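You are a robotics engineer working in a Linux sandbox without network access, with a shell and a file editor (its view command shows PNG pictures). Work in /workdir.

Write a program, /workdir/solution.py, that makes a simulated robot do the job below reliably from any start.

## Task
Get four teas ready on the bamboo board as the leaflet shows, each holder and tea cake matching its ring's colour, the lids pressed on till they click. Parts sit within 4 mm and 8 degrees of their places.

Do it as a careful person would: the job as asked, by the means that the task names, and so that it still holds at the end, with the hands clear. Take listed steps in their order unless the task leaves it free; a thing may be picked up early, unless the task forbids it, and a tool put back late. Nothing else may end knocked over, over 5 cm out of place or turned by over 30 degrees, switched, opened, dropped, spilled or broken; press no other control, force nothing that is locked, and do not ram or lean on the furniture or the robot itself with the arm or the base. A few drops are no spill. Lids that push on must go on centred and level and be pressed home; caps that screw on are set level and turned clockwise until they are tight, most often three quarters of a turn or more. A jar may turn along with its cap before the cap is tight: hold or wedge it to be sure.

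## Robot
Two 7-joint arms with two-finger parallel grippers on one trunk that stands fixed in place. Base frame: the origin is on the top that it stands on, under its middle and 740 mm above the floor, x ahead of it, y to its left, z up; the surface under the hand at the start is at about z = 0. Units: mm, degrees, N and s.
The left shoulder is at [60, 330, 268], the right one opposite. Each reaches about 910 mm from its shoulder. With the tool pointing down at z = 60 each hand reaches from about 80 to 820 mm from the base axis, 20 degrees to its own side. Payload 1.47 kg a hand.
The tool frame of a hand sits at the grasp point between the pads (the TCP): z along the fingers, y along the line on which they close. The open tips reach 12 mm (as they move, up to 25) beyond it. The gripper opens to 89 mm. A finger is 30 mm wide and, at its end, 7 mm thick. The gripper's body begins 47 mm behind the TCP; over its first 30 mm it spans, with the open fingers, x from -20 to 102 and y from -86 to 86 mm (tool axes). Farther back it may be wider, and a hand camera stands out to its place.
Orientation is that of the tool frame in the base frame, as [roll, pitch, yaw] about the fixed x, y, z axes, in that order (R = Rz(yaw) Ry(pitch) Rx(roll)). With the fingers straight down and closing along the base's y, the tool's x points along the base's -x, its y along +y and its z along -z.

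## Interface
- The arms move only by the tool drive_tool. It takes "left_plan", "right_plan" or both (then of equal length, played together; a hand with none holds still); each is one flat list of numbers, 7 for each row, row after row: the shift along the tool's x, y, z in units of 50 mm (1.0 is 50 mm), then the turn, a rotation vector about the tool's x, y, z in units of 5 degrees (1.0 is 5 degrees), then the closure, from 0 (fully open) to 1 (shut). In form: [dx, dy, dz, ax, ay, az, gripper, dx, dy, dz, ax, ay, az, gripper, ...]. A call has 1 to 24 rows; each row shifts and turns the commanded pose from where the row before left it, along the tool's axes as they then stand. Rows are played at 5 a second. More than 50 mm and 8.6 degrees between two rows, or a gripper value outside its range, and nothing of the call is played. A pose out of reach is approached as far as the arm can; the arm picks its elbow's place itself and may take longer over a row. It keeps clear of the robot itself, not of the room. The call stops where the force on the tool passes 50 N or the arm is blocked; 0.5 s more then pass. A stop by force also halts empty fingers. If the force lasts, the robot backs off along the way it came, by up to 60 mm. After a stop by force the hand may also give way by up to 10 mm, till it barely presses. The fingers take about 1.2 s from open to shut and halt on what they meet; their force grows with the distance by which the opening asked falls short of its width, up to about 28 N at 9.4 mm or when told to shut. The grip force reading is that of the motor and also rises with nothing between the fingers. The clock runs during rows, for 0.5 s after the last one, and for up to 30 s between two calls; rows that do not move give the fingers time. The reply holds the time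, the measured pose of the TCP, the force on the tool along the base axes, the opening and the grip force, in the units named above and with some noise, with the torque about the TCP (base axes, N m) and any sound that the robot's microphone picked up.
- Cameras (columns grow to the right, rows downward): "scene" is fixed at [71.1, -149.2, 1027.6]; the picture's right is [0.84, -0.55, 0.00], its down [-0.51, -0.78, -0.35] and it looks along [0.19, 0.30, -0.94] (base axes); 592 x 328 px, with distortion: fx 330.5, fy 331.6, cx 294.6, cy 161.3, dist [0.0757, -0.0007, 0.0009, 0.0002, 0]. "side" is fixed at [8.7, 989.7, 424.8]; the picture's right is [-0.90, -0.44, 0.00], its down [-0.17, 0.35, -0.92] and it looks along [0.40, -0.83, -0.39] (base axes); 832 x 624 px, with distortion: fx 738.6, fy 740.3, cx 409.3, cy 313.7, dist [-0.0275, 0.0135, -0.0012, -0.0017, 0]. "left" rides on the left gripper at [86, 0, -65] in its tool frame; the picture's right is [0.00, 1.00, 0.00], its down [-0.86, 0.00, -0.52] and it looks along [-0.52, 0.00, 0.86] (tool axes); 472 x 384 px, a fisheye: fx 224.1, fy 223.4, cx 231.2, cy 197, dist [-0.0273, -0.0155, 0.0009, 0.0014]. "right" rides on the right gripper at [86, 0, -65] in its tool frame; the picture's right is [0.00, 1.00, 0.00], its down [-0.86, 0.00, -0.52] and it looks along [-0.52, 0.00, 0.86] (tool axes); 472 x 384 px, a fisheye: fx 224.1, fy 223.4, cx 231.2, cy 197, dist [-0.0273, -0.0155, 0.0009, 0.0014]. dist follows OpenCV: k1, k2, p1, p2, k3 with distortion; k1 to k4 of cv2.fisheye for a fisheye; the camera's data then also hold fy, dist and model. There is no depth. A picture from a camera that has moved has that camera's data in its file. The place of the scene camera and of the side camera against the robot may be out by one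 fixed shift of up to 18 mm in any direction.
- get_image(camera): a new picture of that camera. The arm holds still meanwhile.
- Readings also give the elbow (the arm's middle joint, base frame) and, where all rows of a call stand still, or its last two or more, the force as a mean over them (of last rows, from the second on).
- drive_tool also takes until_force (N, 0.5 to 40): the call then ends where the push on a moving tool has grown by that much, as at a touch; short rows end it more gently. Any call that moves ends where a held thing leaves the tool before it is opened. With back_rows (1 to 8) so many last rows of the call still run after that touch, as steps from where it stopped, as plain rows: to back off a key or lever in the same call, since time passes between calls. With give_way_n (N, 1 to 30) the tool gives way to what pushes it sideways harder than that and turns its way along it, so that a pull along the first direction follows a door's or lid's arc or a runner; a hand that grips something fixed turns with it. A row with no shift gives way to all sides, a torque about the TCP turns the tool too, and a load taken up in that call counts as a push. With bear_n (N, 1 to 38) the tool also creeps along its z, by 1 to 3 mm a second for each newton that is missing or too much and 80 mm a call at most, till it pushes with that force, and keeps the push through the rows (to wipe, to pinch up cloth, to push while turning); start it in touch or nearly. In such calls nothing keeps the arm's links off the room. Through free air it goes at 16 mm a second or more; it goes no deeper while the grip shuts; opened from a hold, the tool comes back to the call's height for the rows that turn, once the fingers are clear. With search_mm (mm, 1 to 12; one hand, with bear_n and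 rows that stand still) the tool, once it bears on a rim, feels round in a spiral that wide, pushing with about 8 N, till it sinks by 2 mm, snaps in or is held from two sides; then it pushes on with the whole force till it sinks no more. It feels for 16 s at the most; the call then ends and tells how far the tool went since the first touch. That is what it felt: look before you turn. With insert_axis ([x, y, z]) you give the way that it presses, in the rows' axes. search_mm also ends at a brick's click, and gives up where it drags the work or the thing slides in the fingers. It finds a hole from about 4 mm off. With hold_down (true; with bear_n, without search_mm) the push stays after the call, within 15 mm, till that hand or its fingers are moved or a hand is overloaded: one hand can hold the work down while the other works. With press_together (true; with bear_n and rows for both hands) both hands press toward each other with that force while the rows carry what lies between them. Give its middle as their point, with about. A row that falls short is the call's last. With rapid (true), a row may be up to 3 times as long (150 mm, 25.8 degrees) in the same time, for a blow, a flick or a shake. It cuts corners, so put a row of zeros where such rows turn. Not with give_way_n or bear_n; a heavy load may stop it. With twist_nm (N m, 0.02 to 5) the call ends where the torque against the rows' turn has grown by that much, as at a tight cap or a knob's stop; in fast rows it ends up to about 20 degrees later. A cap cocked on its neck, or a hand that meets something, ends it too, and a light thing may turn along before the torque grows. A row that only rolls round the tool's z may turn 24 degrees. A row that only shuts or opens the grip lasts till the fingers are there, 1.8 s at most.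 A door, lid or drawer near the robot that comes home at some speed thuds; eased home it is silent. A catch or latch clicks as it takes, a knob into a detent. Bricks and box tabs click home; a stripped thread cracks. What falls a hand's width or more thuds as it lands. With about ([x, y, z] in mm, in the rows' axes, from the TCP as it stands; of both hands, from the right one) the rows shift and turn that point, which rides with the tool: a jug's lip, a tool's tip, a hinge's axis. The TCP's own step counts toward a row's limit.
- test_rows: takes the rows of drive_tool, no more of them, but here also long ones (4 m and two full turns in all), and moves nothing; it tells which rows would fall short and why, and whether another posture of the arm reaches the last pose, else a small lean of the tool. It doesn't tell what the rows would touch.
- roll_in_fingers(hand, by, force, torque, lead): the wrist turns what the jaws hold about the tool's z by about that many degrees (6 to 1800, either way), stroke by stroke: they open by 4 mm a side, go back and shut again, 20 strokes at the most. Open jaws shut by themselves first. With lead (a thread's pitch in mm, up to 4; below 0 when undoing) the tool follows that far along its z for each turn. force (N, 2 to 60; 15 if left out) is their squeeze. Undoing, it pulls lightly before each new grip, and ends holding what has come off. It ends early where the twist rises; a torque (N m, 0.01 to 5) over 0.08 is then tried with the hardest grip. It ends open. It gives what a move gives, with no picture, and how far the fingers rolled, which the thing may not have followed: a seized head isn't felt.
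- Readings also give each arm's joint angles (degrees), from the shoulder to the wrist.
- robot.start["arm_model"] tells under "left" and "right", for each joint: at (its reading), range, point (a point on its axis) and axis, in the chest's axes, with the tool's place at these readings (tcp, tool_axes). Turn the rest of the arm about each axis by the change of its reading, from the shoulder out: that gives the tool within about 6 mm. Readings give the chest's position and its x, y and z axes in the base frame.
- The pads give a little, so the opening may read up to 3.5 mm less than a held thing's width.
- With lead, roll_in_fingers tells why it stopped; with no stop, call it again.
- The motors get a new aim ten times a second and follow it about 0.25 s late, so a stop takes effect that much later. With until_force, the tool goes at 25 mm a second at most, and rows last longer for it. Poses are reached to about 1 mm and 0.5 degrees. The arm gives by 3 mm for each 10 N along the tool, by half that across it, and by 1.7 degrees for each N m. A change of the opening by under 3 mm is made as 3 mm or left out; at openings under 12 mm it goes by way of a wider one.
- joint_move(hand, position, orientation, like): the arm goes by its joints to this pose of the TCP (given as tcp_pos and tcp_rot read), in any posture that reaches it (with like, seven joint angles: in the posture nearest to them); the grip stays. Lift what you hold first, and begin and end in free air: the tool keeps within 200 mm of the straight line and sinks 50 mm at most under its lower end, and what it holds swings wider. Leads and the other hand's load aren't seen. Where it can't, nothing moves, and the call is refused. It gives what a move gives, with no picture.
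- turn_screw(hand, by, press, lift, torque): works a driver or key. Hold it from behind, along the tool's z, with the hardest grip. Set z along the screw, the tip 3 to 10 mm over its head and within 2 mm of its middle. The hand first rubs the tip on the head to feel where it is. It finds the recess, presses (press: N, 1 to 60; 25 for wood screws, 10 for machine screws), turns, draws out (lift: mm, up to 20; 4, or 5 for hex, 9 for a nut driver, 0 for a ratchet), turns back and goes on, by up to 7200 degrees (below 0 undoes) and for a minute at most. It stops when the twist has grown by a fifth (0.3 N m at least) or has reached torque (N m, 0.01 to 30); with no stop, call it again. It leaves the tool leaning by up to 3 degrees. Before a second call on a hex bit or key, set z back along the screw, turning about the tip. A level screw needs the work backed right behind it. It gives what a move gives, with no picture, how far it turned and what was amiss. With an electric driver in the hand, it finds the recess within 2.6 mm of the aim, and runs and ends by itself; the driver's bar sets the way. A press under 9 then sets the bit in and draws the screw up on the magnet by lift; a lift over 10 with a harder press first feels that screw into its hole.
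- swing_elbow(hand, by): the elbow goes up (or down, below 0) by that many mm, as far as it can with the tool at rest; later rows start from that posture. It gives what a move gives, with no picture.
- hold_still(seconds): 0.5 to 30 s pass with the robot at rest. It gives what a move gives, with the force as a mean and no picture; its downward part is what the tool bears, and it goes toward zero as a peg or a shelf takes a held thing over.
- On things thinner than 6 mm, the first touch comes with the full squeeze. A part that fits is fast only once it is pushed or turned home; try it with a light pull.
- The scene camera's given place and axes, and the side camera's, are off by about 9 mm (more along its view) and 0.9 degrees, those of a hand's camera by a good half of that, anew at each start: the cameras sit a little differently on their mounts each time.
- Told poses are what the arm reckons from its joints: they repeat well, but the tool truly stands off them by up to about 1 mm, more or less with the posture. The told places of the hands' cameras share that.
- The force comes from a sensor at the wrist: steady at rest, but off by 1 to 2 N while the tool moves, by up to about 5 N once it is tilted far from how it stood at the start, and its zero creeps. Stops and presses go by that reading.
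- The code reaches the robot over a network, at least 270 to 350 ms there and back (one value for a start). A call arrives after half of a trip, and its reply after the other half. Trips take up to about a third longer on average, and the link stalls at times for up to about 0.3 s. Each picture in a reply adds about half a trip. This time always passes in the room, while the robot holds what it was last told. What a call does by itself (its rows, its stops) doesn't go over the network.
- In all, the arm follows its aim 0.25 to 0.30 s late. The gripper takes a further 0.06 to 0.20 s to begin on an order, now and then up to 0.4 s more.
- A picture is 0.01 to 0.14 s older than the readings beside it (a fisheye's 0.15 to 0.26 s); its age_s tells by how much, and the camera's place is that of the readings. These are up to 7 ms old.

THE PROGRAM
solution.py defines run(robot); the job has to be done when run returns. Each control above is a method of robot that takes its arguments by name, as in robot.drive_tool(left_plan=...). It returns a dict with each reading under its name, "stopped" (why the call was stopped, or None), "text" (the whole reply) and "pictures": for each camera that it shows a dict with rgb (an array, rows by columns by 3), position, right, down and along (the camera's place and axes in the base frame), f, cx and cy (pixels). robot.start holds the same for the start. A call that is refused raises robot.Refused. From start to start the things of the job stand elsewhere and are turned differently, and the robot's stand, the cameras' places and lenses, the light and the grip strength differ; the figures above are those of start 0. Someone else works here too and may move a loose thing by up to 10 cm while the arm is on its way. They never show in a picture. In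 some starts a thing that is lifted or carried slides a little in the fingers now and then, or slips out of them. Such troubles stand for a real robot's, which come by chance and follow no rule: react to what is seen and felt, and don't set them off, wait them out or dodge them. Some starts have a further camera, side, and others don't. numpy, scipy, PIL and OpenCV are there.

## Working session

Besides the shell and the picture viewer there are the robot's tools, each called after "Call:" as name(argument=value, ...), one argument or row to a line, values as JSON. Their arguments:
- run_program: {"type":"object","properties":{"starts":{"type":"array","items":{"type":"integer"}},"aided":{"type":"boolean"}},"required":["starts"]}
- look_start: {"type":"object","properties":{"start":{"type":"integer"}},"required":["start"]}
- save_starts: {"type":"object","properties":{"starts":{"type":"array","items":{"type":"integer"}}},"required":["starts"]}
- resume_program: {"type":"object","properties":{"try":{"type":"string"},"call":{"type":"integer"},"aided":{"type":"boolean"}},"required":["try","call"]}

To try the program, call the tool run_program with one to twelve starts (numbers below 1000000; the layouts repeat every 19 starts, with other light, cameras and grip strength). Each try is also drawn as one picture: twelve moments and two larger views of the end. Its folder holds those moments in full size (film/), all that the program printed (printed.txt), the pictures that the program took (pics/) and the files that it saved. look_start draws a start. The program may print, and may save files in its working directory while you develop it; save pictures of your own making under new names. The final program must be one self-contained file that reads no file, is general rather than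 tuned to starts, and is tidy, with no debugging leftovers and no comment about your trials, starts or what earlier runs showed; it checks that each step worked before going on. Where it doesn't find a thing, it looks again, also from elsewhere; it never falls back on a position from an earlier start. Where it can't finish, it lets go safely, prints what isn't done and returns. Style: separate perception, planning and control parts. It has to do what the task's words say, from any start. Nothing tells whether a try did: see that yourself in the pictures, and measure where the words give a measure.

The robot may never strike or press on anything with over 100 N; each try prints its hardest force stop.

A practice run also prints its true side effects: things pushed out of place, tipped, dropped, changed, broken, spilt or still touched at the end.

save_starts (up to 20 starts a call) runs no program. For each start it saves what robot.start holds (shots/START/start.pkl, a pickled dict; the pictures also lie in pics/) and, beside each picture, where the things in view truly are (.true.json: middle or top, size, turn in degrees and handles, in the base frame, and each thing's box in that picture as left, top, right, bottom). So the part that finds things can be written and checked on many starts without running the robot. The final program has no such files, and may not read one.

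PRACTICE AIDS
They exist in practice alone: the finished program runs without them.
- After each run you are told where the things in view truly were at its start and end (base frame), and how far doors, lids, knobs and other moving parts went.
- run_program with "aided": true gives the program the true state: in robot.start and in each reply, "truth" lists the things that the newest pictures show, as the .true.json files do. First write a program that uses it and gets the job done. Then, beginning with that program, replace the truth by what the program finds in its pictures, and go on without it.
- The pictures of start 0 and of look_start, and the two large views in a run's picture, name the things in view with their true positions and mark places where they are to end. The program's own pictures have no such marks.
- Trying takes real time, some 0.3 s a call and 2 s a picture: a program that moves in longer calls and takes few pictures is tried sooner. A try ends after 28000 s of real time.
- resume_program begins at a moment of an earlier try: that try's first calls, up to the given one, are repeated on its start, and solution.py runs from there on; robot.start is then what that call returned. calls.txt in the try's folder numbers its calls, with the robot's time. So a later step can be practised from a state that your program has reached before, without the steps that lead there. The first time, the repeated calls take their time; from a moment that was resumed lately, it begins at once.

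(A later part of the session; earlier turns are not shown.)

Call:
run_program(
  starts=[0,2,9],
  aided=true,
)

```text
start 0: the program ran to its end; ended at 534 s after 220 calls; force stops 0; side effects: none; picture: runs/014_start0/film.png
truly, at the start (base frame, mm): bamboo cup board middle [259.0, 141.0, 9.0], turned -89.0 degrees; blue cup holder middle [143.0, 529.0, 21.0], turned 36.0 degrees; white guest cup middle [452.0, 515.0, 41.0], turned -130.0 degrees; blue tea cake middle [380.0, -160.0, 14.0], turned 0.0 degrees; green cup holder middle [187.0, 348.0, 25.0], turned -149.0 degrees; white guest cup middle [452.0, 365.0, 41.0], turned -50.0 degrees; green tea cake middle [300.0, -160.0, 14.0], turned 0.0 degrees; yellow cup holder middle [231.0, -80.0, 25.0], turned 75.0 degrees; white guest cup middle [452.0, -85.0, 41.0], turned -130.0 degrees; yellow tea cake middle [300.0, 440.0, 14.0], turned 0.0 degrees; red cup holder middle [231.0, -240.0, 25.0], turned -75.0 degrees; white guest cup middle [452.0, -235.0, 41.0], turned -50.0 degrees; red tea cake middle [380.0, 440.0, 14.0], turned 0.0 degrees; white cup lid middle [340.0, 528.0, 13.0], turned 0.0 degrees; white cup lid middle [340.0, 352.0, 13.0], turned 0.0 degrees; white cup lid middle [340.0, -72.0, 13.0], turned 0.0 degrees
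truly, at the end (base frame, mm): bamboo cup board middle [259.0, 141.0, 9.0], turned -89.0 degrees; blue cup holder middle [235.0, 53.0, 40.0], turned -108.0 degrees; white guest cup middle [452.0, 515.0, 41.0], turned -130.0 degrees; blue tea cake middle [380.0, -160.0, 14.0], turned 0.0 degrees; green cup holder middle [311.0, 187.0, 29.0], turned -87.0 degrees; white guest cup middle [452.0, 365.0, 41.0], turned -50.0 degrees; green tea cake middle [300.0, -160.0, 14.0], turned 0.0 degrees; yellow cup holder middle [312.0, 75.0, 29.0], turned -90.0 degrees; white guest cup middle [452.0, -85.0, 41.0], turned -130.0 degrees; yellow tea cake middle [300.0, 440.0, 14.0], turned 0.0 degrees; red cup holder middle [207.0, 185.0, 29.0], turned -88.0 degrees; white guest cup middle [452.0, -235.0, 41.0], turned -50.0 degrees; red tea cake middle [380.0, 440.0, 14.0], turned 0.0 degrees; white cup lid middle [340.0, 528.0, 13.0], turned 0.0 degrees; white cup lid middle [340.0, 352.0, 13.0], turned 0.0 degrees; white cup lid middle [340.0, -72.0, 13.0], turned 0.0 degrees
Setback: the blue holder is not between the fingers.
Setback: the blue holder is not between the fingers.
Setback: the blue holder is not in the hand.
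Setback: a holder is not to be seen.
Setback: a holder is not to be seen.
Setback: a holder is not to be seen.
Setback: a holder is not to be seen.

start 2: the program ran to its end; ended at 644 s after 287 calls; force stops 0; side effects: none; picture: runs/014_start2/film.png
truly, at the start (base frame, mm): bamboo cup board middle [295.0, 40.0, 9.0], turned -90.0 degrees; blue cup holder middle [107.0, 144.0, 21.0], turned 136.0 degrees; white guest cup middle [452.0, 415.0, 41.0], turned -130.0 degrees; blue tea cake middle [380.0, -260.0, 14.0], turned 0.0 degrees; green cup holder middle [224.0, 365.0, 25.0], turned 97.0 degrees; white guest cup middle [452.0, 265.0, 41.0], turned -50.0 degrees; green tea cake middle [300.0, -260.0, 14.0], turned 0.0 degrees; yellow cup holder middle [231.0, -180.0, 25.0], turned 75.0 degrees; white guest cup middle [452.0, -185.0, 41.0], turned -130.0 degrees; yellow tea cake middle [300.0, 340.0, 14.0], turned 0.0 degrees; red cup holder middle [231.0, -340.0, 25.0], turned -75.0 degrees; white guest cup middle [452.0, -335.0, 41.0], turned -50.0 degrees; red tea cake middle [380.0, 340.0, 14.0], turned 0.0 degrees; white cup lid middle [340.0, 428.0, 13.0], turned 0.0 degrees; white cup lid middle [340.0, 252.0, 13.0], turned 0.0 degrees; white cup lid middle [340.0, -172.0, 13.0], turned 0.0 degrees
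truly, at the end (base frame, mm): bamboo cup board middle [295.0, 40.0, 9.0], turned -90.0 degrees; blue cup holder middle [244.0, -29.0, 29.0], turned -91.0 degrees; white guest cup middle [244.0, 93.0, 49.0], turned 145.0 degrees; blue tea cake middle [380.0, -260.0, 14.0], turned 0.0 degrees; green cup holder middle [348.0, 83.0, 29.0], turned -89.0 degrees; white guest cup middle [348.0, 95.0, 49.0], turned -53.0 degrees; green tea cake middle [300.0, -260.0, 14.0], turned 0.0 degrees; yellow cup holder middle [347.0, -27.0, 29.0], turned -90.0 degrees; white guest cup middle [348.0, -14.0, 49.0], turned -117.0 degrees; yellow tea cake middle [300.0, 340.0, 14.0], turned 0.0 degrees; red cup holder middle [243.0, 82.0, 29.0], turned -90.0 degrees; white guest cup middle [450.0, -337.0, 41.0], turned -43.0 degrees; red tea cake middle [380.0, 340.0, 14.0], turned 0.0 degrees; white cup lid middle [340.0, 428.0, 13.0], turned 0.0 degrees; white cup lid middle [340.0, 252.0, 13.0], turned 0.0 degrees; white cup lid middle [340.0, -172.0, 13.0], turned 0.0 degrees
Setback: the holder does not stay where it was seen.
Setback: the white cup is not in the hand.
Setback: the left arm stopped: stopped in row 6 (left hand): the held thing left the tool; the commanded pose is now the measured one.
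Setback: the right arm stopped: stopped in row 3 (right hand): the held thing left the tool; the commanded pose is now the measured one.
^^^^^^^^^^^^^^^^^^^^^^^^^^^^^^^^^^^^^^^^^^^^^^^^^
  File "solution.py", line 978, in follow
    raise Setback(f'the {self.name} arm stopped: {stopped}')
<run_path>.Setback: the right arm stopped: stopped in row 5 (right hand): the held thing left the tool; the commanded pose is now the measured one

start 9: the program ran to its end; ended at 1045 s after 515 calls; force stops 0; side effects: none; picture: runs/014_start9/film.png
truly, at the start (base frame, mm): bamboo cup board middle [284.0, 36.0, 9.0], turned -90.0 degrees; blue cup holder middle [173.0, 367.0, 25.0], turned 120.0 degrees; white guest cup middle [428.0, 419.0, 41.0], turned -129.0 degrees; blue tea cake middle [373.0, -258.0, 14.0], turned 1.0 degrees; green cup holder middle [172.0, 240.0, 25.0], turned -114.0 degrees; white guest cup middle [432.0, 269.0, 41.0], turned -49.0 degrees; green tea cake middle [293.0, -260.0, 14.0], turned 1.0 degrees; yellow cup holder middle [222.0, -182.0, 25.0], turned 76.0 degrees; white guest cup middle [443.0, -181.0, 41.0], turned -129.0 degrees; yellow tea cake middle [278.0, 340.0, 14.0], turned 1.0 degrees; red cup holder middle [226.0, -341.0, 25.0], turned -74.0 degrees; white guest cup middle [447.0, -331.0, 41.0], turned -49.0 degrees; red tea cake middle [358.0, 342.0, 14.0], turned 1.0 degrees; white cup lid middle [316.0, 429.0, 13.0], turned 1.0 degrees; white cup lid middle [320.0, 253.0, 13.0], turned 1.0 degrees; white cup lid middle [331.0, -171.0, 13.0], turned 1.0 degrees
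truly, at the end (base frame, mm): bamboo cup board middle [284.0, 36.0, 9.0], turned -90.0 degrees; blue cup holder middle [230.0, -31.0, 29.0], turned -94.0 degrees; white guest cup middle [232.0, 92.0, 49.0], turned 175.0 degrees; blue tea cake middle [193.0, -85.0, 28.0], turned 59.0 degrees; green cup holder middle [335.0, 80.0, 29.0], turned -92.0 degrees; white guest cup middle [336.0, 91.0, 49.0], turned -82.0 degrees; green tea cake middle [293.0, 32.0, 28.0], turned 26.0 degrees; yellow cup holder middle [335.0, -32.0, 29.0], turned -92.0 degrees; white guest cup middle [337.0, -20.0, 49.0], turned -97.0 degrees; yellow tea cake middle [336.0, -22.0, 28.0], turned -54.0 degrees; red cup holder middle [232.0, 81.0, 29.0], turned -91.0 degrees; white guest cup middle [231.0, -17.0, 49.0], turned 14.0 degrees; red tea cake middle [230.0, 93.0, 28.0], turned -55.0 degrees; white cup lid middle [232.0, 92.0, 91.0], turned -69.0 degrees; white cup lid middle [336.0, 91.0, 91.0], turned -108.0 degrees; white cup lid middle [337.0, -20.0, 91.0], turned 102.0 degrees
Setback: the left arm stopped: stopped in row 1 (left hand): the held thing left the tool; the commanded pose is now the measured one.
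Setback: the cake at the blue ring is not in place.
Setback: the cake at the green ring is not in place.
```

```bash
cd /workdir; ls -l --time-style=full-iso runs/014_start9 | head -4; grep -v "drive\|pic " runs/014_start0/log.txt | cut -c1-200 | sed -n '1,140p' | grep -v loose
```

```text
total 64220
-rw-r--r-- 1 agent agent   11567 1970-01-01 00:00:00.000000000 +0000 calls.txt
drwxr-xr-x 2 agent agent    4096 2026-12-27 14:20:05.006662520 +0000 film
-rw-r--r-- 1 agent agent 1426249 1970-01-01 00:00:00.000000000 +0000 film.png
      MOVED white guest cup [452. 365.  41.] tilt 0 by 150
      MOVED white guest cup [452. -85.  41.] tilt 0 by 450
      MOVED white guest cup [ 452. -235.   41.] tilt 0 by 150
      MOVED white cup lid [340. 352.  13.] tilt 0 by 176
      MOVED white cup lid [340. -72.  13.] tilt 0 by 424
  locate_board t=3.7
    calibrated right [-0.63, -1.4, -5.16, -0.51, 0.57, -0.92] Board(centre=array([257.7, 141.4,  18. ]), turn=np.float64(-88.83872578422319))
    calibrated left [4.72, -1.97, -0.74, 0.19, -0.29, 0.29] Board(centre=array([258.4, 141.7,  18. ]), turn=np.float64(-89.44765942974142))
approach holder t=86.0
    plan left green holder [195.8 355.3   4. ] turn -150 tilt 0.0 match 0.90 err [-1.5  1.1 -0. ] tilt 0 dturn -0.9 green turn 0 lean 20 -> 60
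    plan left green holder [196.  354.2   4. ] turn -149 tilt 0.0 match 0.94 err [-1.3  0.  -0. ] tilt 0 dturn 0.1 green turn 0 lean 20 -> 59
take t=97.3
    hold [12.6  0.  46.5] green holder [194.4 354.3 100.9] turn -150 tilt 0.0 match 0.80 err [-1.8  0.1 -0.1] tilt 0 dturn -0.7
carry t=110.2
    hold [12.6  0.  46.5] green holder [309.7 198.4 101.4] turn -90 tilt 0.1 match 0.83 err [-1.1 -0.6  0.4] tilt 0 dturn -0.7
    board True [258.1 141.6  18. ] -89.4
    hold [12.6  0.  46.5] green holder [309.3 197.6  24.7] turn -90 tilt 0.1 match 0.79 err [-1.3 -0.4 -0.3] tilt 0 dturn -2.4
set_down t=122.1
    board True [257.9 141.8  18. ] -89.4
    refit True green holder [309.7 199.4   8. ] turn -88 tilt 0.0 match 0.93 err [-0.7  0.4  0. ] tilt 0 dturn -1.5
    placed green holder [309.7 199.4   8. ] turn -88 tilt 0.0 match 0.93 err [-0.7  0.4  0. ] tilt 0 dturn -1.5 off ring [0.4 1. ]
approach holder t=132.6
    plan left blue holder [136.8 518.9   4. ] turn 35 tilt 0.0 match 0.73 err [ 3.5 -3.1  4. ] tilt 0 dturn -1.3 blue turn 60 lean 0 -> -64
    plan left blue holder [133.3 523.    4. ] turn 36 tilt 0.0 match 0.69 err [0. 1. 4.] tilt 0 dturn 0.1 blue turn 60 lean 0 -> -66
take t=143.0
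   SETBACK in take the blue holder is not between the fingers
recover t=149.4
approach holder t=185.8
    plan left blue holder [133.3 523.    4. ] turn 36 tilt 0.0 match 0.69 err [0. 1. 4.] tilt 0 dturn 0.1 blue turn 60 lean 0 -> -66
    plan left blue holder [134.  523.1   4. ] turn 36 tilt 0.0 match 0.69 err [0.7 1.2 4. ] tilt 0 dturn 0.3 blue turn 60 lean 0 -> -66
take t=197.4
   SETBACK in take the blue holder is not between the fingers
recover t=203.8
approach holder t=240.3
    plan left blue holder [134.  523.1   4. ] turn 36 tilt 0.0 match 0.69 err [0.7 1.2 4. ] tilt 0 dturn 0.3 blue turn 60 lean 0 -> -66
    plan left blue holder [133.2 523.3   4. ] turn 36 tilt 0.0 match 0.66 err [-0.1  1.3  4. ] tilt 0 dturn 0.2 blue turn 60 lean 0 -> -66
take t=252.0
    hold [ 3.3 -1.8 43.7] blue holder [133.6 526.8 104.7] turn 34 tilt 2.1 match 0.53 err [0.1 5.  3.7] tilt 0 dturn -0.8
carry t=265.1
   SETBACK in check_hold the blue holder is not in the hand
   SETBACK in carry the blue holder is not in the hand
recover t=271.0
      MOVED blue cup holder [235.  53.  40.] tilt 82 by 91
```

View /workdir/runs/014_start9/film.png

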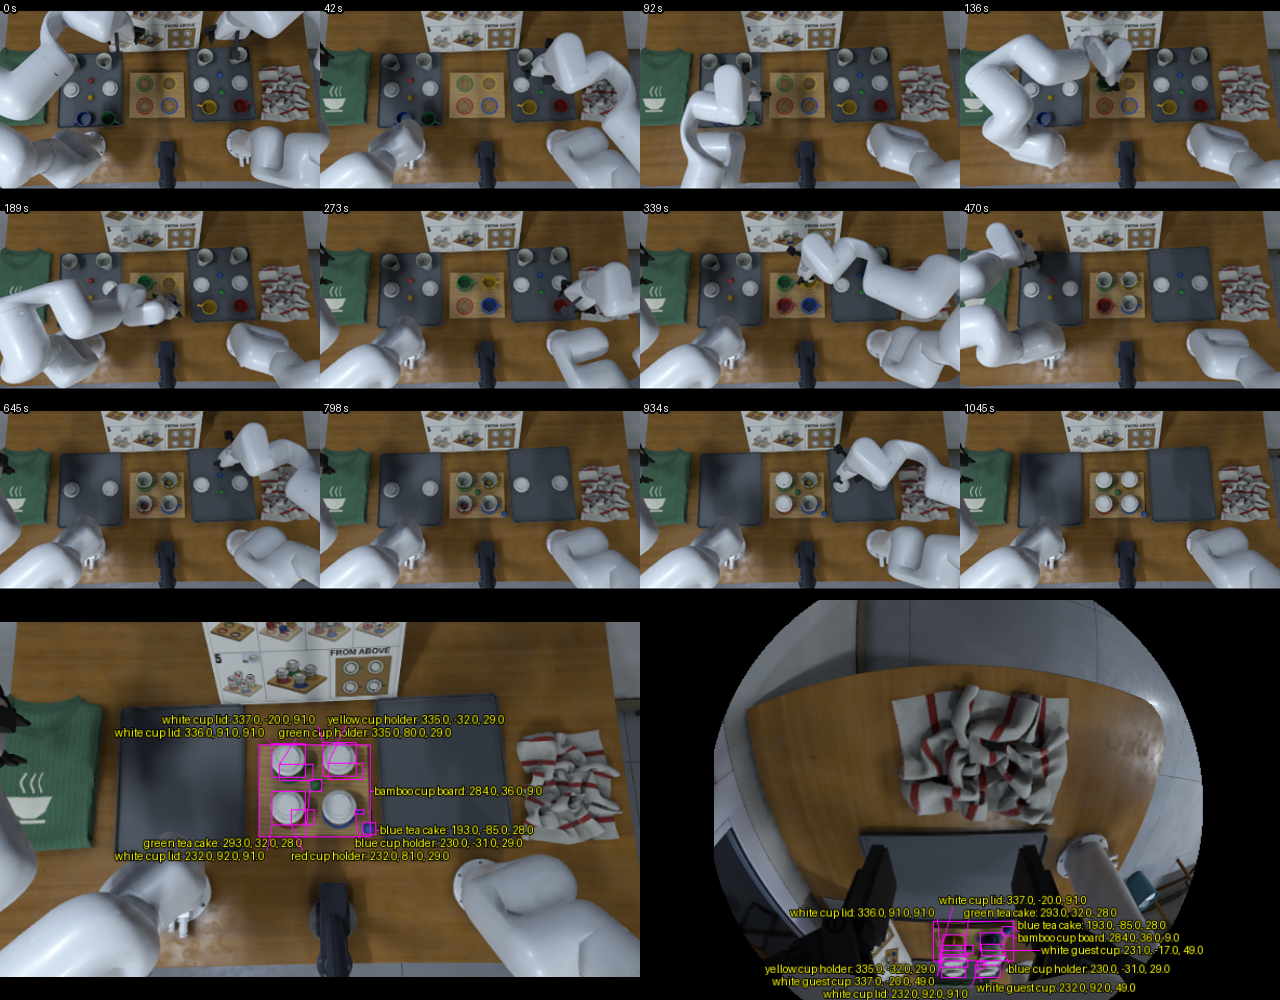

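```bash
cd /workdir && grep -v "drive\|pic \|loose\|board True\|^take\|^carry\|^set_down" runs/014_start9/log.txt | cut -c1-170 | sed -n '8,200p' | awk '{$1=$1};1'
```

```text
calibrated left [-0.04, -2.53, 12.27, -0.2, -0.18, 0.35] Board(centre=array([283.7, 36. , 18. ]), turn=np.float64(-90.47128868433037))
approach holder t=92.4
plan left green holder [177.6 251.2 4. ] turn -114 tilt 0.0 match 1.00 err [ 0.7 0.2 -0. ] tilt 0 dturn -0.3 green turn -80 lean 20 -> -56
plan left green holder [177.1 250.9 4. ] turn -114 tilt 0.0 match 0.99 err [ 0.2 -0.1 -0. ] tilt 0 dturn -0.1 green turn -80 lean 20 -> -56
hold [12.3 -0. 47.8] green holder [176.3 252.5 100.8] turn -112 tilt 0.0 match 0.89 err [ 0.4 1.6 -0.2] tilt 0 dturn 2.5
hold [12.3 -0. 47.8] green holder [336. 91.7 100.5] turn -90 tilt 0.1 match 0.78 err [-0.4 0.7 0.5] tilt 0 dturn 1.8
hold [12.3 -0. 47.8] green holder [335.6 91.6 25.8] turn -91 tilt 0.1 match 0.75 err [-0.8 0.6 0.8] tilt 0 dturn 0.9
refit True green holder [336.6 90.5 8. ] turn -92 tilt 0.0 match 0.89 err [ 0.2 -0.5 -0. ] tilt 0 dturn 0.0
placed green holder [336.6 90.5 8. ] turn -92 tilt 0.0 match 0.89 err [ 0.2 -0.5 -0. ] tilt 0 dturn 0.0 off ring [ 0.6 -1. ]
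approach holder t=140.4
test left hand would fall short: row 5, 6 (row 5: the arm would meet the robot's body; short by 58.0 mm and 0.0 degrees; another posture of the arm reaches the last
test left hand would fall short: row 5, 6 (row 5: the arm would meet the robot's body; short by 70.0 mm and 0.0 degrees; another posture of the arm reaches the last
test left hand would fall short: row 4, 5, 6 (row 4: the arm would meet the robot's body; short by 3.0 mm and 0.0 degrees; another posture of the arm reaches the la
test left hand would fall short: row 4, 5, 6 (row 4: the arm would meet the robot's body; short by 8.0 mm and 0.0 degrees; another posture of the arm reaches the la
test left hand would fall short: row 4, 5, 6, 9, 10, 11, 12 (row 4: the arm would meet the robot's body; short by 3.0 mm and 0.0 degrees; another posture of the arm
test left hand would fall short: row 4, 5, 6 (row 4: the arm would meet the robot's body; short by 5.0 mm and 0.0 degrees; another posture of the arm reaches the la
plan left blue holder [178.8 357.3 4. ] turn 122 tilt 0.0 match 0.97 err [-0.2 0.7 -0. ] tilt 0 dturn 1.5 blue turn -10 lean 20 -> 138
test left hand would fall short: row 6 (row 6: the arm would meet the robot's body; short by 48.0 mm and 0.0 degrees; another posture of the arm reaches the last po
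test left hand would fall short: row 6, 7 (row 6: the arm would meet the robot's body; short by 73.0 mm and 0.0 degrees; another posture of the arm reaches the last
test left hand would fall short: row 4, 5, 6 (row 4: the arm would meet the robot's body; short by 3.0 mm and 0.0 degrees; another posture of the arm reaches the la
test left hand would fall short: row 5, 6, 7 (row 5: the arm would meet the robot's body; short by 8.0 mm and 0.0 degrees; another posture of the arm reaches the la
test left hand would fall short: row 4, 5, 6, 9, 10, 11, 12 (row 4: the arm would meet the robot's body; short by 3.0 mm and 0.0 degrees; another posture of the arm
test left hand would fall short: row 5, 6 (row 5: the arm would meet the robot's body; short by 77.0 mm and 0.0 degrees; another posture of the arm reaches the last
plan left blue holder [178.3 357.1 4. ] turn 119 tilt 0.0 match 0.90 err [-0.7 0.5 -0. ] tilt 0 dturn -0.8 blue turn -10 lean 20 -> 140
hold [13.2 0. 46.6] blue holder [177.5 357.1 101. ] turn 119 tilt 0.1 match 0.70 err [-0.5 0.4 1. ] tilt 0 dturn -1.2
hold [13.2 0. 46.6] blue holder [230.6 -19.7 101.3] turn -90 tilt 0.2 match 0.79 err [ 0.8 -1.7 0.3] tilt 0 dturn 3.6
hold [13.2 0. 46.6] blue holder [231.5 -19.9 26.2] turn -90 tilt 0.1 match 0.71 err [ 0.7 -0.9 0.2] tilt 0 dturn 3.6
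refit True blue holder [229.8 -19.3 8. ] turn -94 tilt 0.0 match 0.80 err [-1.1 -0.3 0. ] tilt 0 dturn -0.5
placed blue holder [229.8 -19.3 8. ] turn -94 tilt 0.0 match 0.80 err [-1.1 -0.3 0. ] tilt 0 dturn -0.5 off ring [-0.8 0.5]
approach holder t=199.6
plan right yellow holder [ 218.9 -193.5 4. ] turn 77 tilt 0.0 match 0.99 err [-0.2 0.2 -0. ] tilt 0 dturn 1.0 yellow turn -70 lean 0 -> 122
plan right yellow holder [ 218.4 -193.9 4. ] turn 77 tilt 0.0 match 0.98 err [-0.7 -0.3 -0. ] tilt 0 dturn 1.1 yellow turn -70 lean 0 -> 122
hold [-0.2 -0. 43.3] yellow holder [ 217.8 -194.4 106.8] turn 77 tilt 0.1 match 0.76 err [-0.3 0.3 0.8] tilt 0 dturn 1.4
hold [-0.2 0. 43.3] yellow holder [333.9 -20.7 105.9] turn -91 tilt 0.3 match 0.70 err [-0.4 0.3 0.9] tilt 0 dturn 1.1
hold [-0.2 -0. 43.3] yellow holder [334.5 -20.6 26.3] turn -90 tilt 0.3 match 0.75 err [-0.6 0.4 1.3] tilt 0 dturn 0.6
refit True yellow holder [334.8 -20.4 8. ] turn -92 tilt 0.0 match 0.98 err [-0.5 -0.4 0. ] tilt 0 dturn -0.7
placed yellow holder [334.8 -20.4 8. ] turn -92 tilt 0.0 match 0.98 err [-0.5 -0.4 0. ] tilt 0 dturn -0.7 off ring [-0.2 -0.2]
approach holder t=263.0
plan right red holder [ 221.9 -329.9 4. ] turn -73 tilt 0.0 match 1.00 err [-0.8 -0.4 0. ] tilt 0 dturn 0.8 red turn 130 lean -10 -> 113
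plan right red holder [ 221.9 -329.5 4. ] turn -73 tilt 0.0 match 0.98 err [-0.8 -0. 0. ] tilt 0 dturn 0.8 red turn 130 lean -10 -> 113
hold [-6.5 -0. 45.9] red holder [ 221.5 -329.9 104. ] turn -72 tilt 0.2 match 0.65 err [ 0. -0.3 1. ] tilt 0 dturn 1.2
hold [-6.5 -0. 45.9] red holder [231.2 91.2 102.8] turn -91 tilt 0.2 match 0.72 err [-1.2 0.3 0.8] tilt 0 dturn 1.4
hold [-6.5 -0. 45.9] red holder [231.6 92.6 25.4] turn -90 tilt 0.2 match 0.78 err [-0.6 -0.3 0.4] tilt 0 dturn 0.6
refit True red holder [231.4 92.2 8. ] turn -91 tilt 0.0 match 0.92 err [-0.8 0.2 -0. ] tilt 0 dturn 0.3
placed red holder [231.4 92.2 8. ] turn -91 tilt 0.0 match 0.92 err [-0.8 0.2 -0. ] tilt 0 dturn 0.3 off ring [ 0.3 -0.3]
approach cup t=310.9
plan right white cup [ 442.2 -180.6 4. ] turn 0 tilt 0.0 match 0.82 err [-0.8 0.4 -0.1] tilt 0 yellow turn 20 lean 0 -> 50
plan right white cup [ 441.8 -180.8 4. ] turn 0 tilt 0.0 match 0.95 err [-1.2 0.2 -0.1] tilt 0 yellow turn 20 lean 0 -> 50
hold [-3.7 -1.2 73.4] white cup [ 438.3 -180.3 97.4] turn -0 tilt 0.6 match 0.54 err [-4.4 0. -1.8] tilt 0
hold [-3.7 -1.2 73.4] white cup [308.3 -50.7 99.4] turn 30 tilt 0.1 match 0.57 err [-3.6 -1.7 -2.7] tilt 1
refit True yellow holder [334.1 -20.3 8. ] turn -92 tilt 0.0 match 0.97 err [-1.1 -0.3 0. ] tilt 0 dturn -0.7
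hold [-5.5 -0.4 74.2] white cup [333.8 -21.7 56.3] turn 30 tilt 0.5 match 0.67 err [-4.1 -3.4 -2.8] tilt 1
hold [-5.5 -0.4 74.2] white cup [333.9 -19.7 57.2] turn 30 tilt 0.1 match 0.68 err [-4.1 -2.7 -2.9] tilt 1
refit True white cup [336. -18.3 12. ] turn 30 tilt 0.0 match 0.99 err [-1. -0.3 -0.1] tilt 0
placed white cup [336. -18.3 12. ] turn 30 tilt 0.0 match 0.99 err [-1. -0.3 -0.1] tilt 0 off ring [1.2 2. ]
approach cup t=358.6
plan right white cup [ 445.9 -331.3 4. ] turn 0 tilt 0.0 match 0.76 err [-1.1 -0.3 -0.1] tilt 0 blue turn 0 lean 0 -> 60
plan right white cup [ 445.9 -330.2 4. ] turn 0 tilt 0.0 match 0.93 err [-1.1 0.8 -0.1] tilt 0 blue turn 0 lean 0 -> 60
hold [-1.2 0. 70.8] white cup [ 445.5 -329.7 99.4] turn -0 tilt 0.1 match 0.62 err [-0.5 0.4 0.3] tilt 0
hold [-5.1 -0.4 73.4] white cup [207.9 -56.9 96.5] turn 60 tilt 1.0 match 0.62 err [-2.7 -3.4 -2.6] tilt 0
refit True blue holder [229.5 -19.3 8. ] turn -95 tilt 0.0 match 0.96 err [-1.3 -0.2 -0. ] tilt 0 dturn -1.0
hold [-5.1 -0.4 73.4] white cup [230. -18.8 57.4] turn 60 tilt 0.1 match 0.74 err [-3. -3.8 -2.7] tilt 1
refit True white cup [232. -16.4 12. ] turn 60 tilt 0.0 match 0.95 err [-1. -0.4 -0.1] tilt 0
placed white cup [232. -16.4 12. ] turn 60 tilt 0.0 match 0.95 err [-1. -0.4 -0.1] tilt 0 off ring [1.2 3.4]
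approach cup t=405.6
plan left white cup [431.6 269.1 4. ] turn 0 tilt 0.0 match 0.84 err [-0.4 0.1 -0.1] tilt 0 green turn -10 lean 0 -> -40
plan left white cup [431.5 268.7 4. ] turn 0 tilt 0.0 match 0.91 err [-0.5 -0.3 -0.1] tilt 0 green turn -10 lean 0 -> -40
SETBACK in take the left arm stopped: stopped in row 1 (left hand): the held thing left the tool; the commanded pose is now the measured one
recover t=430.7
hold [-2.6 1. 78.5] white cup [304.7 116.8 99.9] turn -30 tilt 0.3 match 0.52 err [-3.2 1. -2.2] tilt 2
refit True green holder [336.4 90.6 8. ] turn -92 tilt 0.0 match 0.86 err [-0. -0.4 -0. ] tilt 0 dturn 0.1
hold [-2.6 1. 78.5] white cup [336.2 90.1 57.4] turn -30 tilt 0.3 match 0.64 err [-2.7 1.3 -1.7] tilt 2
refit True white cup [337.2 89.6 12. ] turn -30 tilt 0.0 match 0.85 err [-0.8 -0.4 -0.1] tilt 0
placed white cup [337.2 89.6 12. ] turn -30 tilt 0.0 match 0.85 err [-0.8 -0.4 -0.1] tilt 0 off ring [ 1.3 -2.1]
approach cup t=455.9
plan left white cup [427.9 419.3 4. ] turn 0 tilt 0.0 match 0.77 err [-0.1 0.3 -0.1] tilt 0 red turn 10 lean 0 -> -50
plan left white cup [427.9 418.6 4. ] turn 0 tilt 0.0 match 0.86 err [-0.1 -0.4 -0.1] tilt 0 red turn 10 lean 0 -> -50
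hold [-2.4 -0.1 70.8] white cup [425. 418.7 99. ] turn 0 tilt 0.9 match 0.59 err [-2.4 -0.3 -0.1] tilt 0
hold [-2.4 -0.1 70.8] white cup [205.5 123.4 98.5] turn -60 tilt 0.2 match 0.71 err [-1.4 2.4 -0.6] tilt 1
refit True red holder [232. 92.5 8. ] turn -92 tilt 0.0 match 0.86 err [-0.2 0.5 -0. ] tilt 0 dturn -0.5
hold [-2.4 -0.1 70.8] white cup [231.2 92.5 57.6] turn -60 tilt 0.2 match 0.70 err [-1.7 1.6 -0.5] tilt 1
refit True white cup [233.3 91.8 12. ] turn -60 tilt 0.0 match 0.76 err [-0.7 0.8 -0.1] tilt 0
placed white cup [233.3 91.8 12. ] turn -60 tilt 0.0 match 0.76 err [-0.7 0.8 -0.1] tilt 0 off ring [ 1.3 -0.8]
approach cake t=503.1
plan left red cake [357.7 342.1 4. ] turn 0 tilt 0.0 match 1.00 err [-0.3 0.1 -0.2] tilt 0 red turn 0 lean 0 -> -50
plan left red cake [358. 342.1 4. ] turn 0 tilt 0.0 match 1.00 err [ 0. 0.1 -0.2] tilt 0 red turn 0 lean 0 -> -50
hold [-0.2 -0. 28.1] red cake [357.1 342.2 122.3] turn 0 tilt 0.1 match 0.95 err [0.1 0.2 0.1] tilt 0
hold [-0.2 -0. 28.1] red cake [184.8 149.2 122.5] turn -50 tilt 0.0 match 0.99 err [-0.2 0.2 -0.7] tilt 0
refit True white cup [232.9 91.4 12. ] turn -60 tilt 0.0 match 0.84 err [-1.1 0.4 -0.1] tilt 0
hold [-0.2 -0. 28.1] red cake [233.2 91.4 97. ] turn -50 tilt 0.0 match 0.97 err [-0.8 0.4 -0.2] tilt 0
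refit True white cup [232.5 91.5 12. ] turn -60 tilt 0.0 match 0.86 err [-0.5 -0.5 -0.1] tilt 0
refit True red cake [233.5 91.4 18. ] turn -50 tilt 0.0 match 0.93 err [-0.5 0.4 -0.2] tilt 0
placed red cake [233.5 91.4 18. ] turn -50 tilt 0.0 match 0.93 err [-0.5 0.4 -0.2] tilt 0 off ring [ 1.5 -1.6]
centre_cake red t=548.8
refit True white cup [233. 91. 12.] turn -60 tilt 0.0 match 0.88 err [-1. -0. -0.1] tilt 0
refit True red cake [232.6 92.2 18. ] turn -50 tilt 0.0 match 0.93 err [ 0.6 0.2 -0.2] tilt 0
placed red cake [232.6 92.2 18. ] turn -50 tilt 0.0 match 0.93 err [ 0.6 0.2 -0.2] tilt 0 off ring [ 0.6 -0.3]
approach cake t=566.3
plan left yellow cake [277. 340.4 4. ] turn 0 tilt 0.0 match 1.00 err [-1. 0.4 -0.2] tilt 0 yellow turn 0 lean 0 -> -50
plan left yellow cake [278. 340.6 4. ] turn 0 tilt 0.0 match 1.00 err [-0. 0.6 -0.2] tilt 0 yellow turn 0 lean 0 -> -50
hold [ 0.3 0. 28.5] yellow cake [278.1 340.5 121.7] turn 0 tilt 0.1 match 0.94 err [0.1 0.5 0.5] tilt 0
hold [ 0.3 -0. 28.5] yellow cake [287.2 38.8 121.6] turn -50 tilt 0.2 match 0.97 err [-0.8 -0.2 0.4] tilt 0
refit True white cup [335.3 -18.5 12. ] turn 30 tilt 0.0 match 0.94 err [-1.7 -0.5 -0.1] tilt 0
hold [ 0.3 -0. 28.5] yellow cake [334.7 -18.2 96.2] turn -50 tilt 0.2 match 0.89 err [-0.3 -0.2 -0. ] tilt 0
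MOVED white guest cup [335. -18. 49.] tilt 0 by 3
refit True white cup [334.4 -18.3 12. ] turn 30 tilt 0.0 match 0.92 err [-0.6 -0.3 -0.1] tilt 0
refit True yellow cake [334.7 -17. 18. ] turn -50 tilt 0.0 match 0.86 err [-0.3 1. -0.2] tilt 0
placed yellow cake [334.7 -17. 18. ] turn -50 tilt 0.0 match 0.86 err [-0.3 1. -0.2] tilt 0 off ring [-0.3 3.4]
centre_cake yellow t=612.1
MOVED yellow tea cake [335. -21. 27.] tilt 0 by 3
refit True white cup [334.4 -19. 12. ] turn 30 tilt 0.0 match 0.90 err [-1.6 -0. -0.1] tilt 0
refit True yellow cake [334.5 -20.4 18. ] turn -50 tilt 0.0 match 0.81 err [-0.5 0.6 -0.2] tilt 0
placed yellow cake [334.5 -20.4 18. ] turn -50 tilt 0.0 match 0.81 err [-0.5 0.6 -0.2] tilt 0 off ring [-0.5 -0.1]
approach cake t=629.8
plan right blue cake [ 372.2 -257.6 4. ] turn 0 tilt 0.0 match 0.93 err [-0.8 0.4 -0.2] tilt 0 blue turn 10 lean 0 -> 60
plan right blue cake [ 372.5 -257.2 4. ] turn 0 tilt 0.0 match 1.00 err [-0.5 0.8 -0.2] tilt 0 blue turn 10 lean 0 -> 60
hold [-0.8 0. 28.4] blue cake [ 372.4 -256.7 121.8] turn 0 tilt 0.0 match 0.96 err [-0.6 0.3 -0.4] tilt 0
hold [-0.8 0. 28.4] blue cake [195.4 -79.9 122.6] turn 50 tilt 0.2 match 0.99 err [-0.5 0.1 -0.6] tilt 0
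refit True white cup [232.1 -16.4 12. ] turn 60 tilt 0.0 match 0.90 err [-0.9 -0.4 -0.1] tilt 0
hold [-0.8 0. 28.4] blue cake [232.5 -15.6 96. ] turn 50 tilt 0.2 match 0.90 err [-0.4 0.4 -0.2] tilt 0
MOVED blue tea cake [233. -16. 88.] tilt 0 by 18
MOVED blue tea cake [193. -85. 131.] tilt 0 by 6
refit True white cup [231.9 -16.5 12. ] turn 60 tilt 0.0 match 0.96 err [-1.1 -0.5 -0.1] tilt 0
refit False blue cake [232.2 -16.3 18. ] turn 50 tilt 0.0 match 0.90
SETBACK in check_placed the cake at the blue ring is not in place
recover t=683.9
MOVED blue tea cake [193. -85. 152.] tilt 0 by 21
MOVED blue tea cake [193. -85. 28.] tilt 0 by 87
approach cake t=717.5
plan right green cake [ 291.5 -260. 4. ] turn 0 tilt 0.0 match 1.00 err [-1.5 0. -0.2] tilt 0 green turn 20 lean 0 -> 60
plan right green cake [ 292.5 -259.6 4. ] turn 0 tilt 0.0 match 1.00 err [-0.5 0.4 -0.2] tilt 0 green turn 20 lean 0 -> 60
hold [-0.1 -0. 28.1] green cake [ 291.9 -260.4 122.1] turn -0 tilt 0.1 match 0.97 err [-0.1 -0.4 -0.1] tilt 0
hold [-0.1 0. 28.1] green cake [298.7 24.8 122.7] turn 40 tilt 0.4 match 1.00 err [-0.4 0.8 0.5] tilt 0
refit True white cup [336.6 89.9 12. ] turn -30 tilt 0.0 match 0.94 err [-1.4 -0.1 -0.1] tilt 0
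hold [-0.1 0. 28.1] green cake [336.1 89.8 96.7] turn 40 tilt 0.4 match 0.82 err [-1. -0.2 0.5] tilt 0
MOVED green tea cake [337. 90. 87.] tilt 0 by 20
MOVED green tea cake [297. 27. 130.] tilt 0 by 4
refit True white cup [336.5 89.9 12. ] turn -30 tilt 0.0 match 0.91 err [-0.5 -0.1 -0.1] tilt 0
refit False green cake [336.8 89.7 18. ] turn 40 tilt 0.0 match 0.82
SETBACK in check_placed the cake at the green ring is not in place
recover t=773.5
MOVED green tea cake [298. 27. 151.] tilt 0 by 19
MOVED green tea cake [293. 32. 28.] tilt 0 by 80
approach lid t=807.2
plan left white lid [320.4 254.2 4. ] turn 0 tilt 0.0 match 1.00 err [0.4 1.2 0.2] tilt 0 green turn -20 lean 0 -> -130
plan left white lid [320.7 253. 4. ] turn 0 tilt 0.0 match 1.00 err [0.7 0. 0.2] tilt 0 green turn -20 lean 0 -> -130
hold [ 0.3 0.1 37.4] white lid [320.7 252.9 114.6] turn 0 tilt 0.2 match 0.65 err [ 0.7 -0.1 -5.1] tilt 0
hold [ 0.3 0.1 37.4] white lid [384.2 147.7 113.8] turn -110 tilt 0.3 match 0.72 err [-0.8 -0.3 -4.9] tilt 1
refit True white cup [336.8 89.6 12. ] turn -30 tilt 0.0 match 0.90 err [-0.2 -0.4 -0.1] tilt 0
press_home t=844.1
refit True white lid [336.4 91.3 82. ] turn -110 tilt 0.0 match 0.99 err [0.4 0.3 0.2] tilt 0
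placed white lid [336.4 91.3 82. ] turn -110 tilt 0.0 match 0.99 err [0.4 0.3 0.2] tilt 0 off ring [ 0.4 -0.9]
approach lid t=862.9
plan left white lid [315.9 429.2 4. ] turn 0 tilt 0.0 match 1.00 err [-0.1 0.2 0.2] tilt 0 red turn 20 lean 0 -> -50
plan left white lid [316.4 429.5 4. ] turn 0 tilt 0.0 match 1.00 err [0.4 0.5 0.2] tilt 0 red turn 20 lean 0 -> -50
hold [ 0.3 -0.3 35.2] white lid [316.9 429.4 116.1] turn -0 tilt 1.4 match 0.68 err [ 1.7 0.3 -3.7] tilt 0
hold [ 0.3 -0.3 35.2] white lid [184.9 148.5 114.6] turn -70 tilt 0.3 match 0.73 err [ 0.9 -0.6 -4.2] tilt 2
refit True white cup [233. 91.3 12. ] turn -60 tilt 0.0 match 0.76 err [-1. 0.3 -0.1] tilt 0
MOVED red tea cake [231. 92. 28.] tilt 1 by 3
press_home t=904.3
refit True white lid [232.4 92. 82. ] turn -70 tilt 0.0 match 0.85 err [ 0.4 -0. 0.2] tilt 0
placed white lid [232.4 92. 82. ] turn -70 tilt 0.0 match 0.85 err [ 0.4 -0. 0.2] tilt 0 off ring [ 0.4 -0.6]
approach lid t=921.9
plan right white lid [ 330.2 -171.2 4. ] turn 0 tilt 0.0 match 1.00 err [-0.8 -0.2 0.2] tilt 0 yellow turn 30 lean 0 -> 130
plan right white lid [ 330.5 -170.2 4. ] turn 0 tilt 0.0 match 1.00 err [-0.5 0.8 0.2] tilt 0 yellow turn 30 lean 0 -> 130
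hold [-0.1 0. 32. ] white lid [ 330.3 -170.6 119.7] turn -0 tilt 0.2 match 0.82 err [-0.7 0.3 -0. ] tilt 0
hold [-0.4 0.1 34. ] white lid [383.6 -76.8 117.7] turn 100 tilt 6.0 match 0.90 err [-1. 0.9 -2.1] tilt 0
refit True white cup [334.8 -18.7 12. ] turn 30 tilt 0.0 match 0.99 err [-1.2 0.3 -0.1] tilt 0
press_home t=967.5
refit True white lid [336.3 -19.4 82. ] turn 100 tilt 0.0 match 1.00 err [-0.7 0.6 0.3] tilt 0
placed white lid [336.3 -19.4 82. ] turn 100 tilt 0.0 match 1.00 err [-0.7 0.6 0.3] tilt 0 off ring [1.4 0.7]
approach lid t=983.1
plan right white lid [ 335.2 -346. 4. ] turn 0 tilt 0.0 match 1.00 blue turn 0 lean 0 -> 50
plan right white lid [ 334.9 -346.6 4. ] turn 0 tilt 0.0 match 1.00 blue turn 0 lean 0 -> 50
hold [-0.1 0.1 33.4] white lid [ 334.8 -346.5 118.6] turn -0 tilt 4.1 match 0.90
hold [-0.1 0.1 33.4] white lid [183.8 -74.3 118.3] turn 50 tilt 0.2 match 0.95
refit True white cup [231.8 -16.6 12. ] turn 60 tilt 0.0 match 1.00 err [-1.2 -0.6 -0.1] tilt 0
press_home t=1022.6
refit True white lid [230.2 -17.8 82. ] turn 50 tilt 0.0 match 1.00
placed white lid [230.2 -17.8 82. ] turn 50 tilt 0.0 match 1.00 off ring [-0.3 2.1]
```

```bash
cd /workdir && awk '/approach cup t=405/,/approach cup t=455/' runs/014_start9/log.txt | cut -c1-200 | awk '{$1=$1};1' | grep -v "plan\|board"; echo; awk '/approach cake t=566/,/recover t=683/' runs/014_start9/log.txt | cut -c1-170 | awk '{$1=$1};1' | grep  "drive\|t=" | sed -n '9,70p'
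```

```text
approach cup t=405.6
pic 50 [430.7, 268.4, 150.6] [-0.5 1.5 -0.8]
drive left 4 [430.7, 268.4, 150.6] F [0.2, -0.3, 0.3] gap 84.0 0.0 t 421.4
take t=421.4
drive left 15 {'until_force': 5} [431.1, 268.3, 75.7] F [0.4, -0.5, 0.2] gap 84.0 0.0 t 425.2
drive left 3 [431.2, 268.3, 75.9] F [0.4, -0.6, 0.1] gap 84.0 0.1 t 426.6
pic 51 [431.2, 268.3, 75.9] [-0.7 1.4 -0.9]
drive left 3 [430.6, 268.2, 76.2] F [0.1, -0.8, 0.4] gap 59.6 13.5 t 429.9
drive left 5 [430.8, 268.3, 81.7] F [0.1, -0.8, -0.2] gap 64.0 6.4 t 430.7 stopped in row 1 (left hand): the held thing left the tool; the commanded pose is now the measured one
SETBACK in take the left arm stopped: stopped in row 1 (left hand): the held thing left the tool; the commanded pose is now the measured one
recover t=430.7
drive left 9 [430.9, 268.3, 170.2] F [0.2, -0.8, -0.1] gap 60.8 1.9 t 433.4
pic 52 [430.9, 268.3, 170.2] [-0.2 1.5 -0.5]
carry t=433.4
drive left 10 [306.5, 117.7, 178.4] F [0.3, -0.8, 0.0] gap 60.8 2.3 t 436.8
pic 53 [306.5, 117.7, 178.4] [-0.1 1.4 -0.5]
hold [-2.6 1. 78.5] white cup [304.7 116.8 99.9] turn -30 tilt 0.3 match 0.52 err [-3.2 1. -2.2] tilt 2
refit True green holder [336.4 90.6 8. ] turn -92 tilt 0.0 match 0.86 err [-0. -0.4 -0. ] tilt 0 dturn 0.1
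drive left 4 [338.0, 91.2, 178.3] F [0.4, -0.4, 0.2] gap 60.8 1.3 t 439.8
drive left 9 {'until_force': 5} [338.0, 91.0, 135.9] F [0.2, -0.6, 0.0] gap 60.8 1.6 t 442.4
drive left 3 [338.0, 91.0, 135.9] F [0.2, -0.6, 0.3] gap 60.8 2.1 t 443.9
pic 54 [338.0, 91.0, 135.9] [-0.5 1.5 -0.6]
hold [-2.6 1. 78.5] white cup [336.2 90.1 57.4] turn -30 tilt 0.3 match 0.64 err [-2.7 1.3 -1.7] tilt 2
set_down t=443.9
drive left 14 {'until_force': 4} [337.5, 90.9, 93.8] F [0.1, -0.7, 0.2] gap 60.8 1.1 t 448.3
drive left 5 {'until_force': 3} [337.3, 91.0, 88.7] F [0.1, -0.7, 0.6] gap 60.8 2.0 t 450.1
drive left 3 [337.3, 91.0, 88.7] F [-0.1, -0.7, 0.3] gap 83.6 0.1 t 451.9
pic 55 [304.6, 117.8, 149.5] [-0.2 1.2 -0.5]
refit True white cup [337.2 89.6 12. ] turn -30 tilt 0.0 match 0.85 err [-0.8 -0.4 -0.1] tilt 0
placed white cup [337.2 89.6 12. ] turn -30 tilt 0.0 match 0.85 err [-0.8 -0.4 -0.1] tilt 0 off ring [ 1.3 -2.1]
approach cup t=455.9

carry t=589.4
drive left 12 [287.0, 39.1, 150.1] F [0.0, -0.8, 0.3] gap 26.4 17.6 t 593.2
drive left 5 [335.1, -18.0, 149.7] F [0.3, -0.7, 0.0] gap 26.4 18.4 t 595.9
drive left 6 {'until_force': 5} [334.5, -18.0, 124.6] F [0.3, -0.9, 0.3] gap 26.4 17.1 t 597.9
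drive left 3 [334.5, -17.9, 124.7] F [0.2, -1.2, 0.3] gap 26.4 17.8 t 599.3
set_down t=599.3
drive left 13 {'until_force': 4} [334.6, -17.9, 85.9] F [0.0, -0.7, 0.2] gap 26.4 17.6 t 603.3
drive left 3 {'until_force': 3} [334.8, -18.2, 81.6] F [0.2, -0.9, 0.4] gap 26.4 17.3 t 604.7
drive left 3 [334.8, -18.2, 81.7] F [0.3, -1.1, 0.5] gap 27.6 0.1 t 606.1
drive left 3 [334.8, -18.2, 81.6] F [0.2, -0.8, 0.5] gap 14.0 0.1 t 607.9
centre_cake yellow t=612.1
drive left 3 [286.4, 37.0, 150.6] F [0.2, -1.1, 0.2] gap 0.0 21.7 t 615.0
drive left 12 {'until_force': 4} [334.4, -16.8, 67.8] F [0.3, -1.1, 0.1] gap 0.0 22.0 t 620.1
drive left 8 {'until_force': 3} [334.7, -17.2, 61.9] F [0.3, -0.8, 1.0] gap 0.0 22.3 t 622.4 stopped in row 7 (left hand): the force on the tool changed by as much
approach cake t=629.8
drive right 4 [373.2, -256.3, 150.1] F [0.3, -0.3, 0.0] gap 43.6 0.0 t 645.4
take t=645.4
drive right 24 {'until_force': 5} [373.1, -256.4, 32.3] F [0.5, -0.1, 0.1] gap 43.6 0.0 t 651.0
drive right 3 [373.1, -256.4, 32.4] F [0.4, -0.2, 0.1] gap 43.6 0.0 t 652.4
drive right 3 [373.1, -256.4, 32.4] F [0.5, -0.3, 0.3] gap 26.8 16.2 t 655.5
drive right 5 [373.2, -256.3, 47.3] F [0.6, -0.4, 0.0] gap 26.8 15.7 t 657.3
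drive right 8 [373.2, -256.5, 150.2] F [0.4, -0.3, -0.1] gap 26.8 15.8 t 659.8
carry t=659.8
drive right 10 [195.9, -79.2, 151.0] F [0.7, -0.5, 0.1] gap 26.8 15.6 t 663.1
drive right 5 [233.6, -14.2, 150.1] F [0.3, -0.3, 0.0] gap 26.8 15.9 t 665.8
drive right 6 {'until_force': 5} [233.4, -14.5, 124.8] F [0.3, -0.4, 0.2] gap 26.8 15.3 t 667.8
drive right 3 [233.4, -14.4, 125.0] F [0.3, -0.5, 0.1] gap 26.8 15.9 t 669.4
drive right 4 [233.0, -14.9, 124.4] F [0.4, -0.3, 0.0] gap 26.8 16.1 t 671.0
set_down t=671.0
drive right 13 {'until_force': 4} [232.8, -15.0, 85.2] F [0.7, -0.4, 0.2] gap 26.8 16.0 t 675.0
drive right 3 {'until_force': 3} [232.8, -15.3, 80.9] F [0.6, -0.5, 0.2] gap 26.8 15.5 t 676.4
drive right 3 [232.8, -15.1, 81.7] F [0.5, -0.4, 0.9] gap 28.0 0.1 t 677.8
drive right 3 [232.7, -15.1, 81.6] F [0.3, -0.4, 0.2] gap 26.8 21.7 t 679.6
recover t=683.9
```

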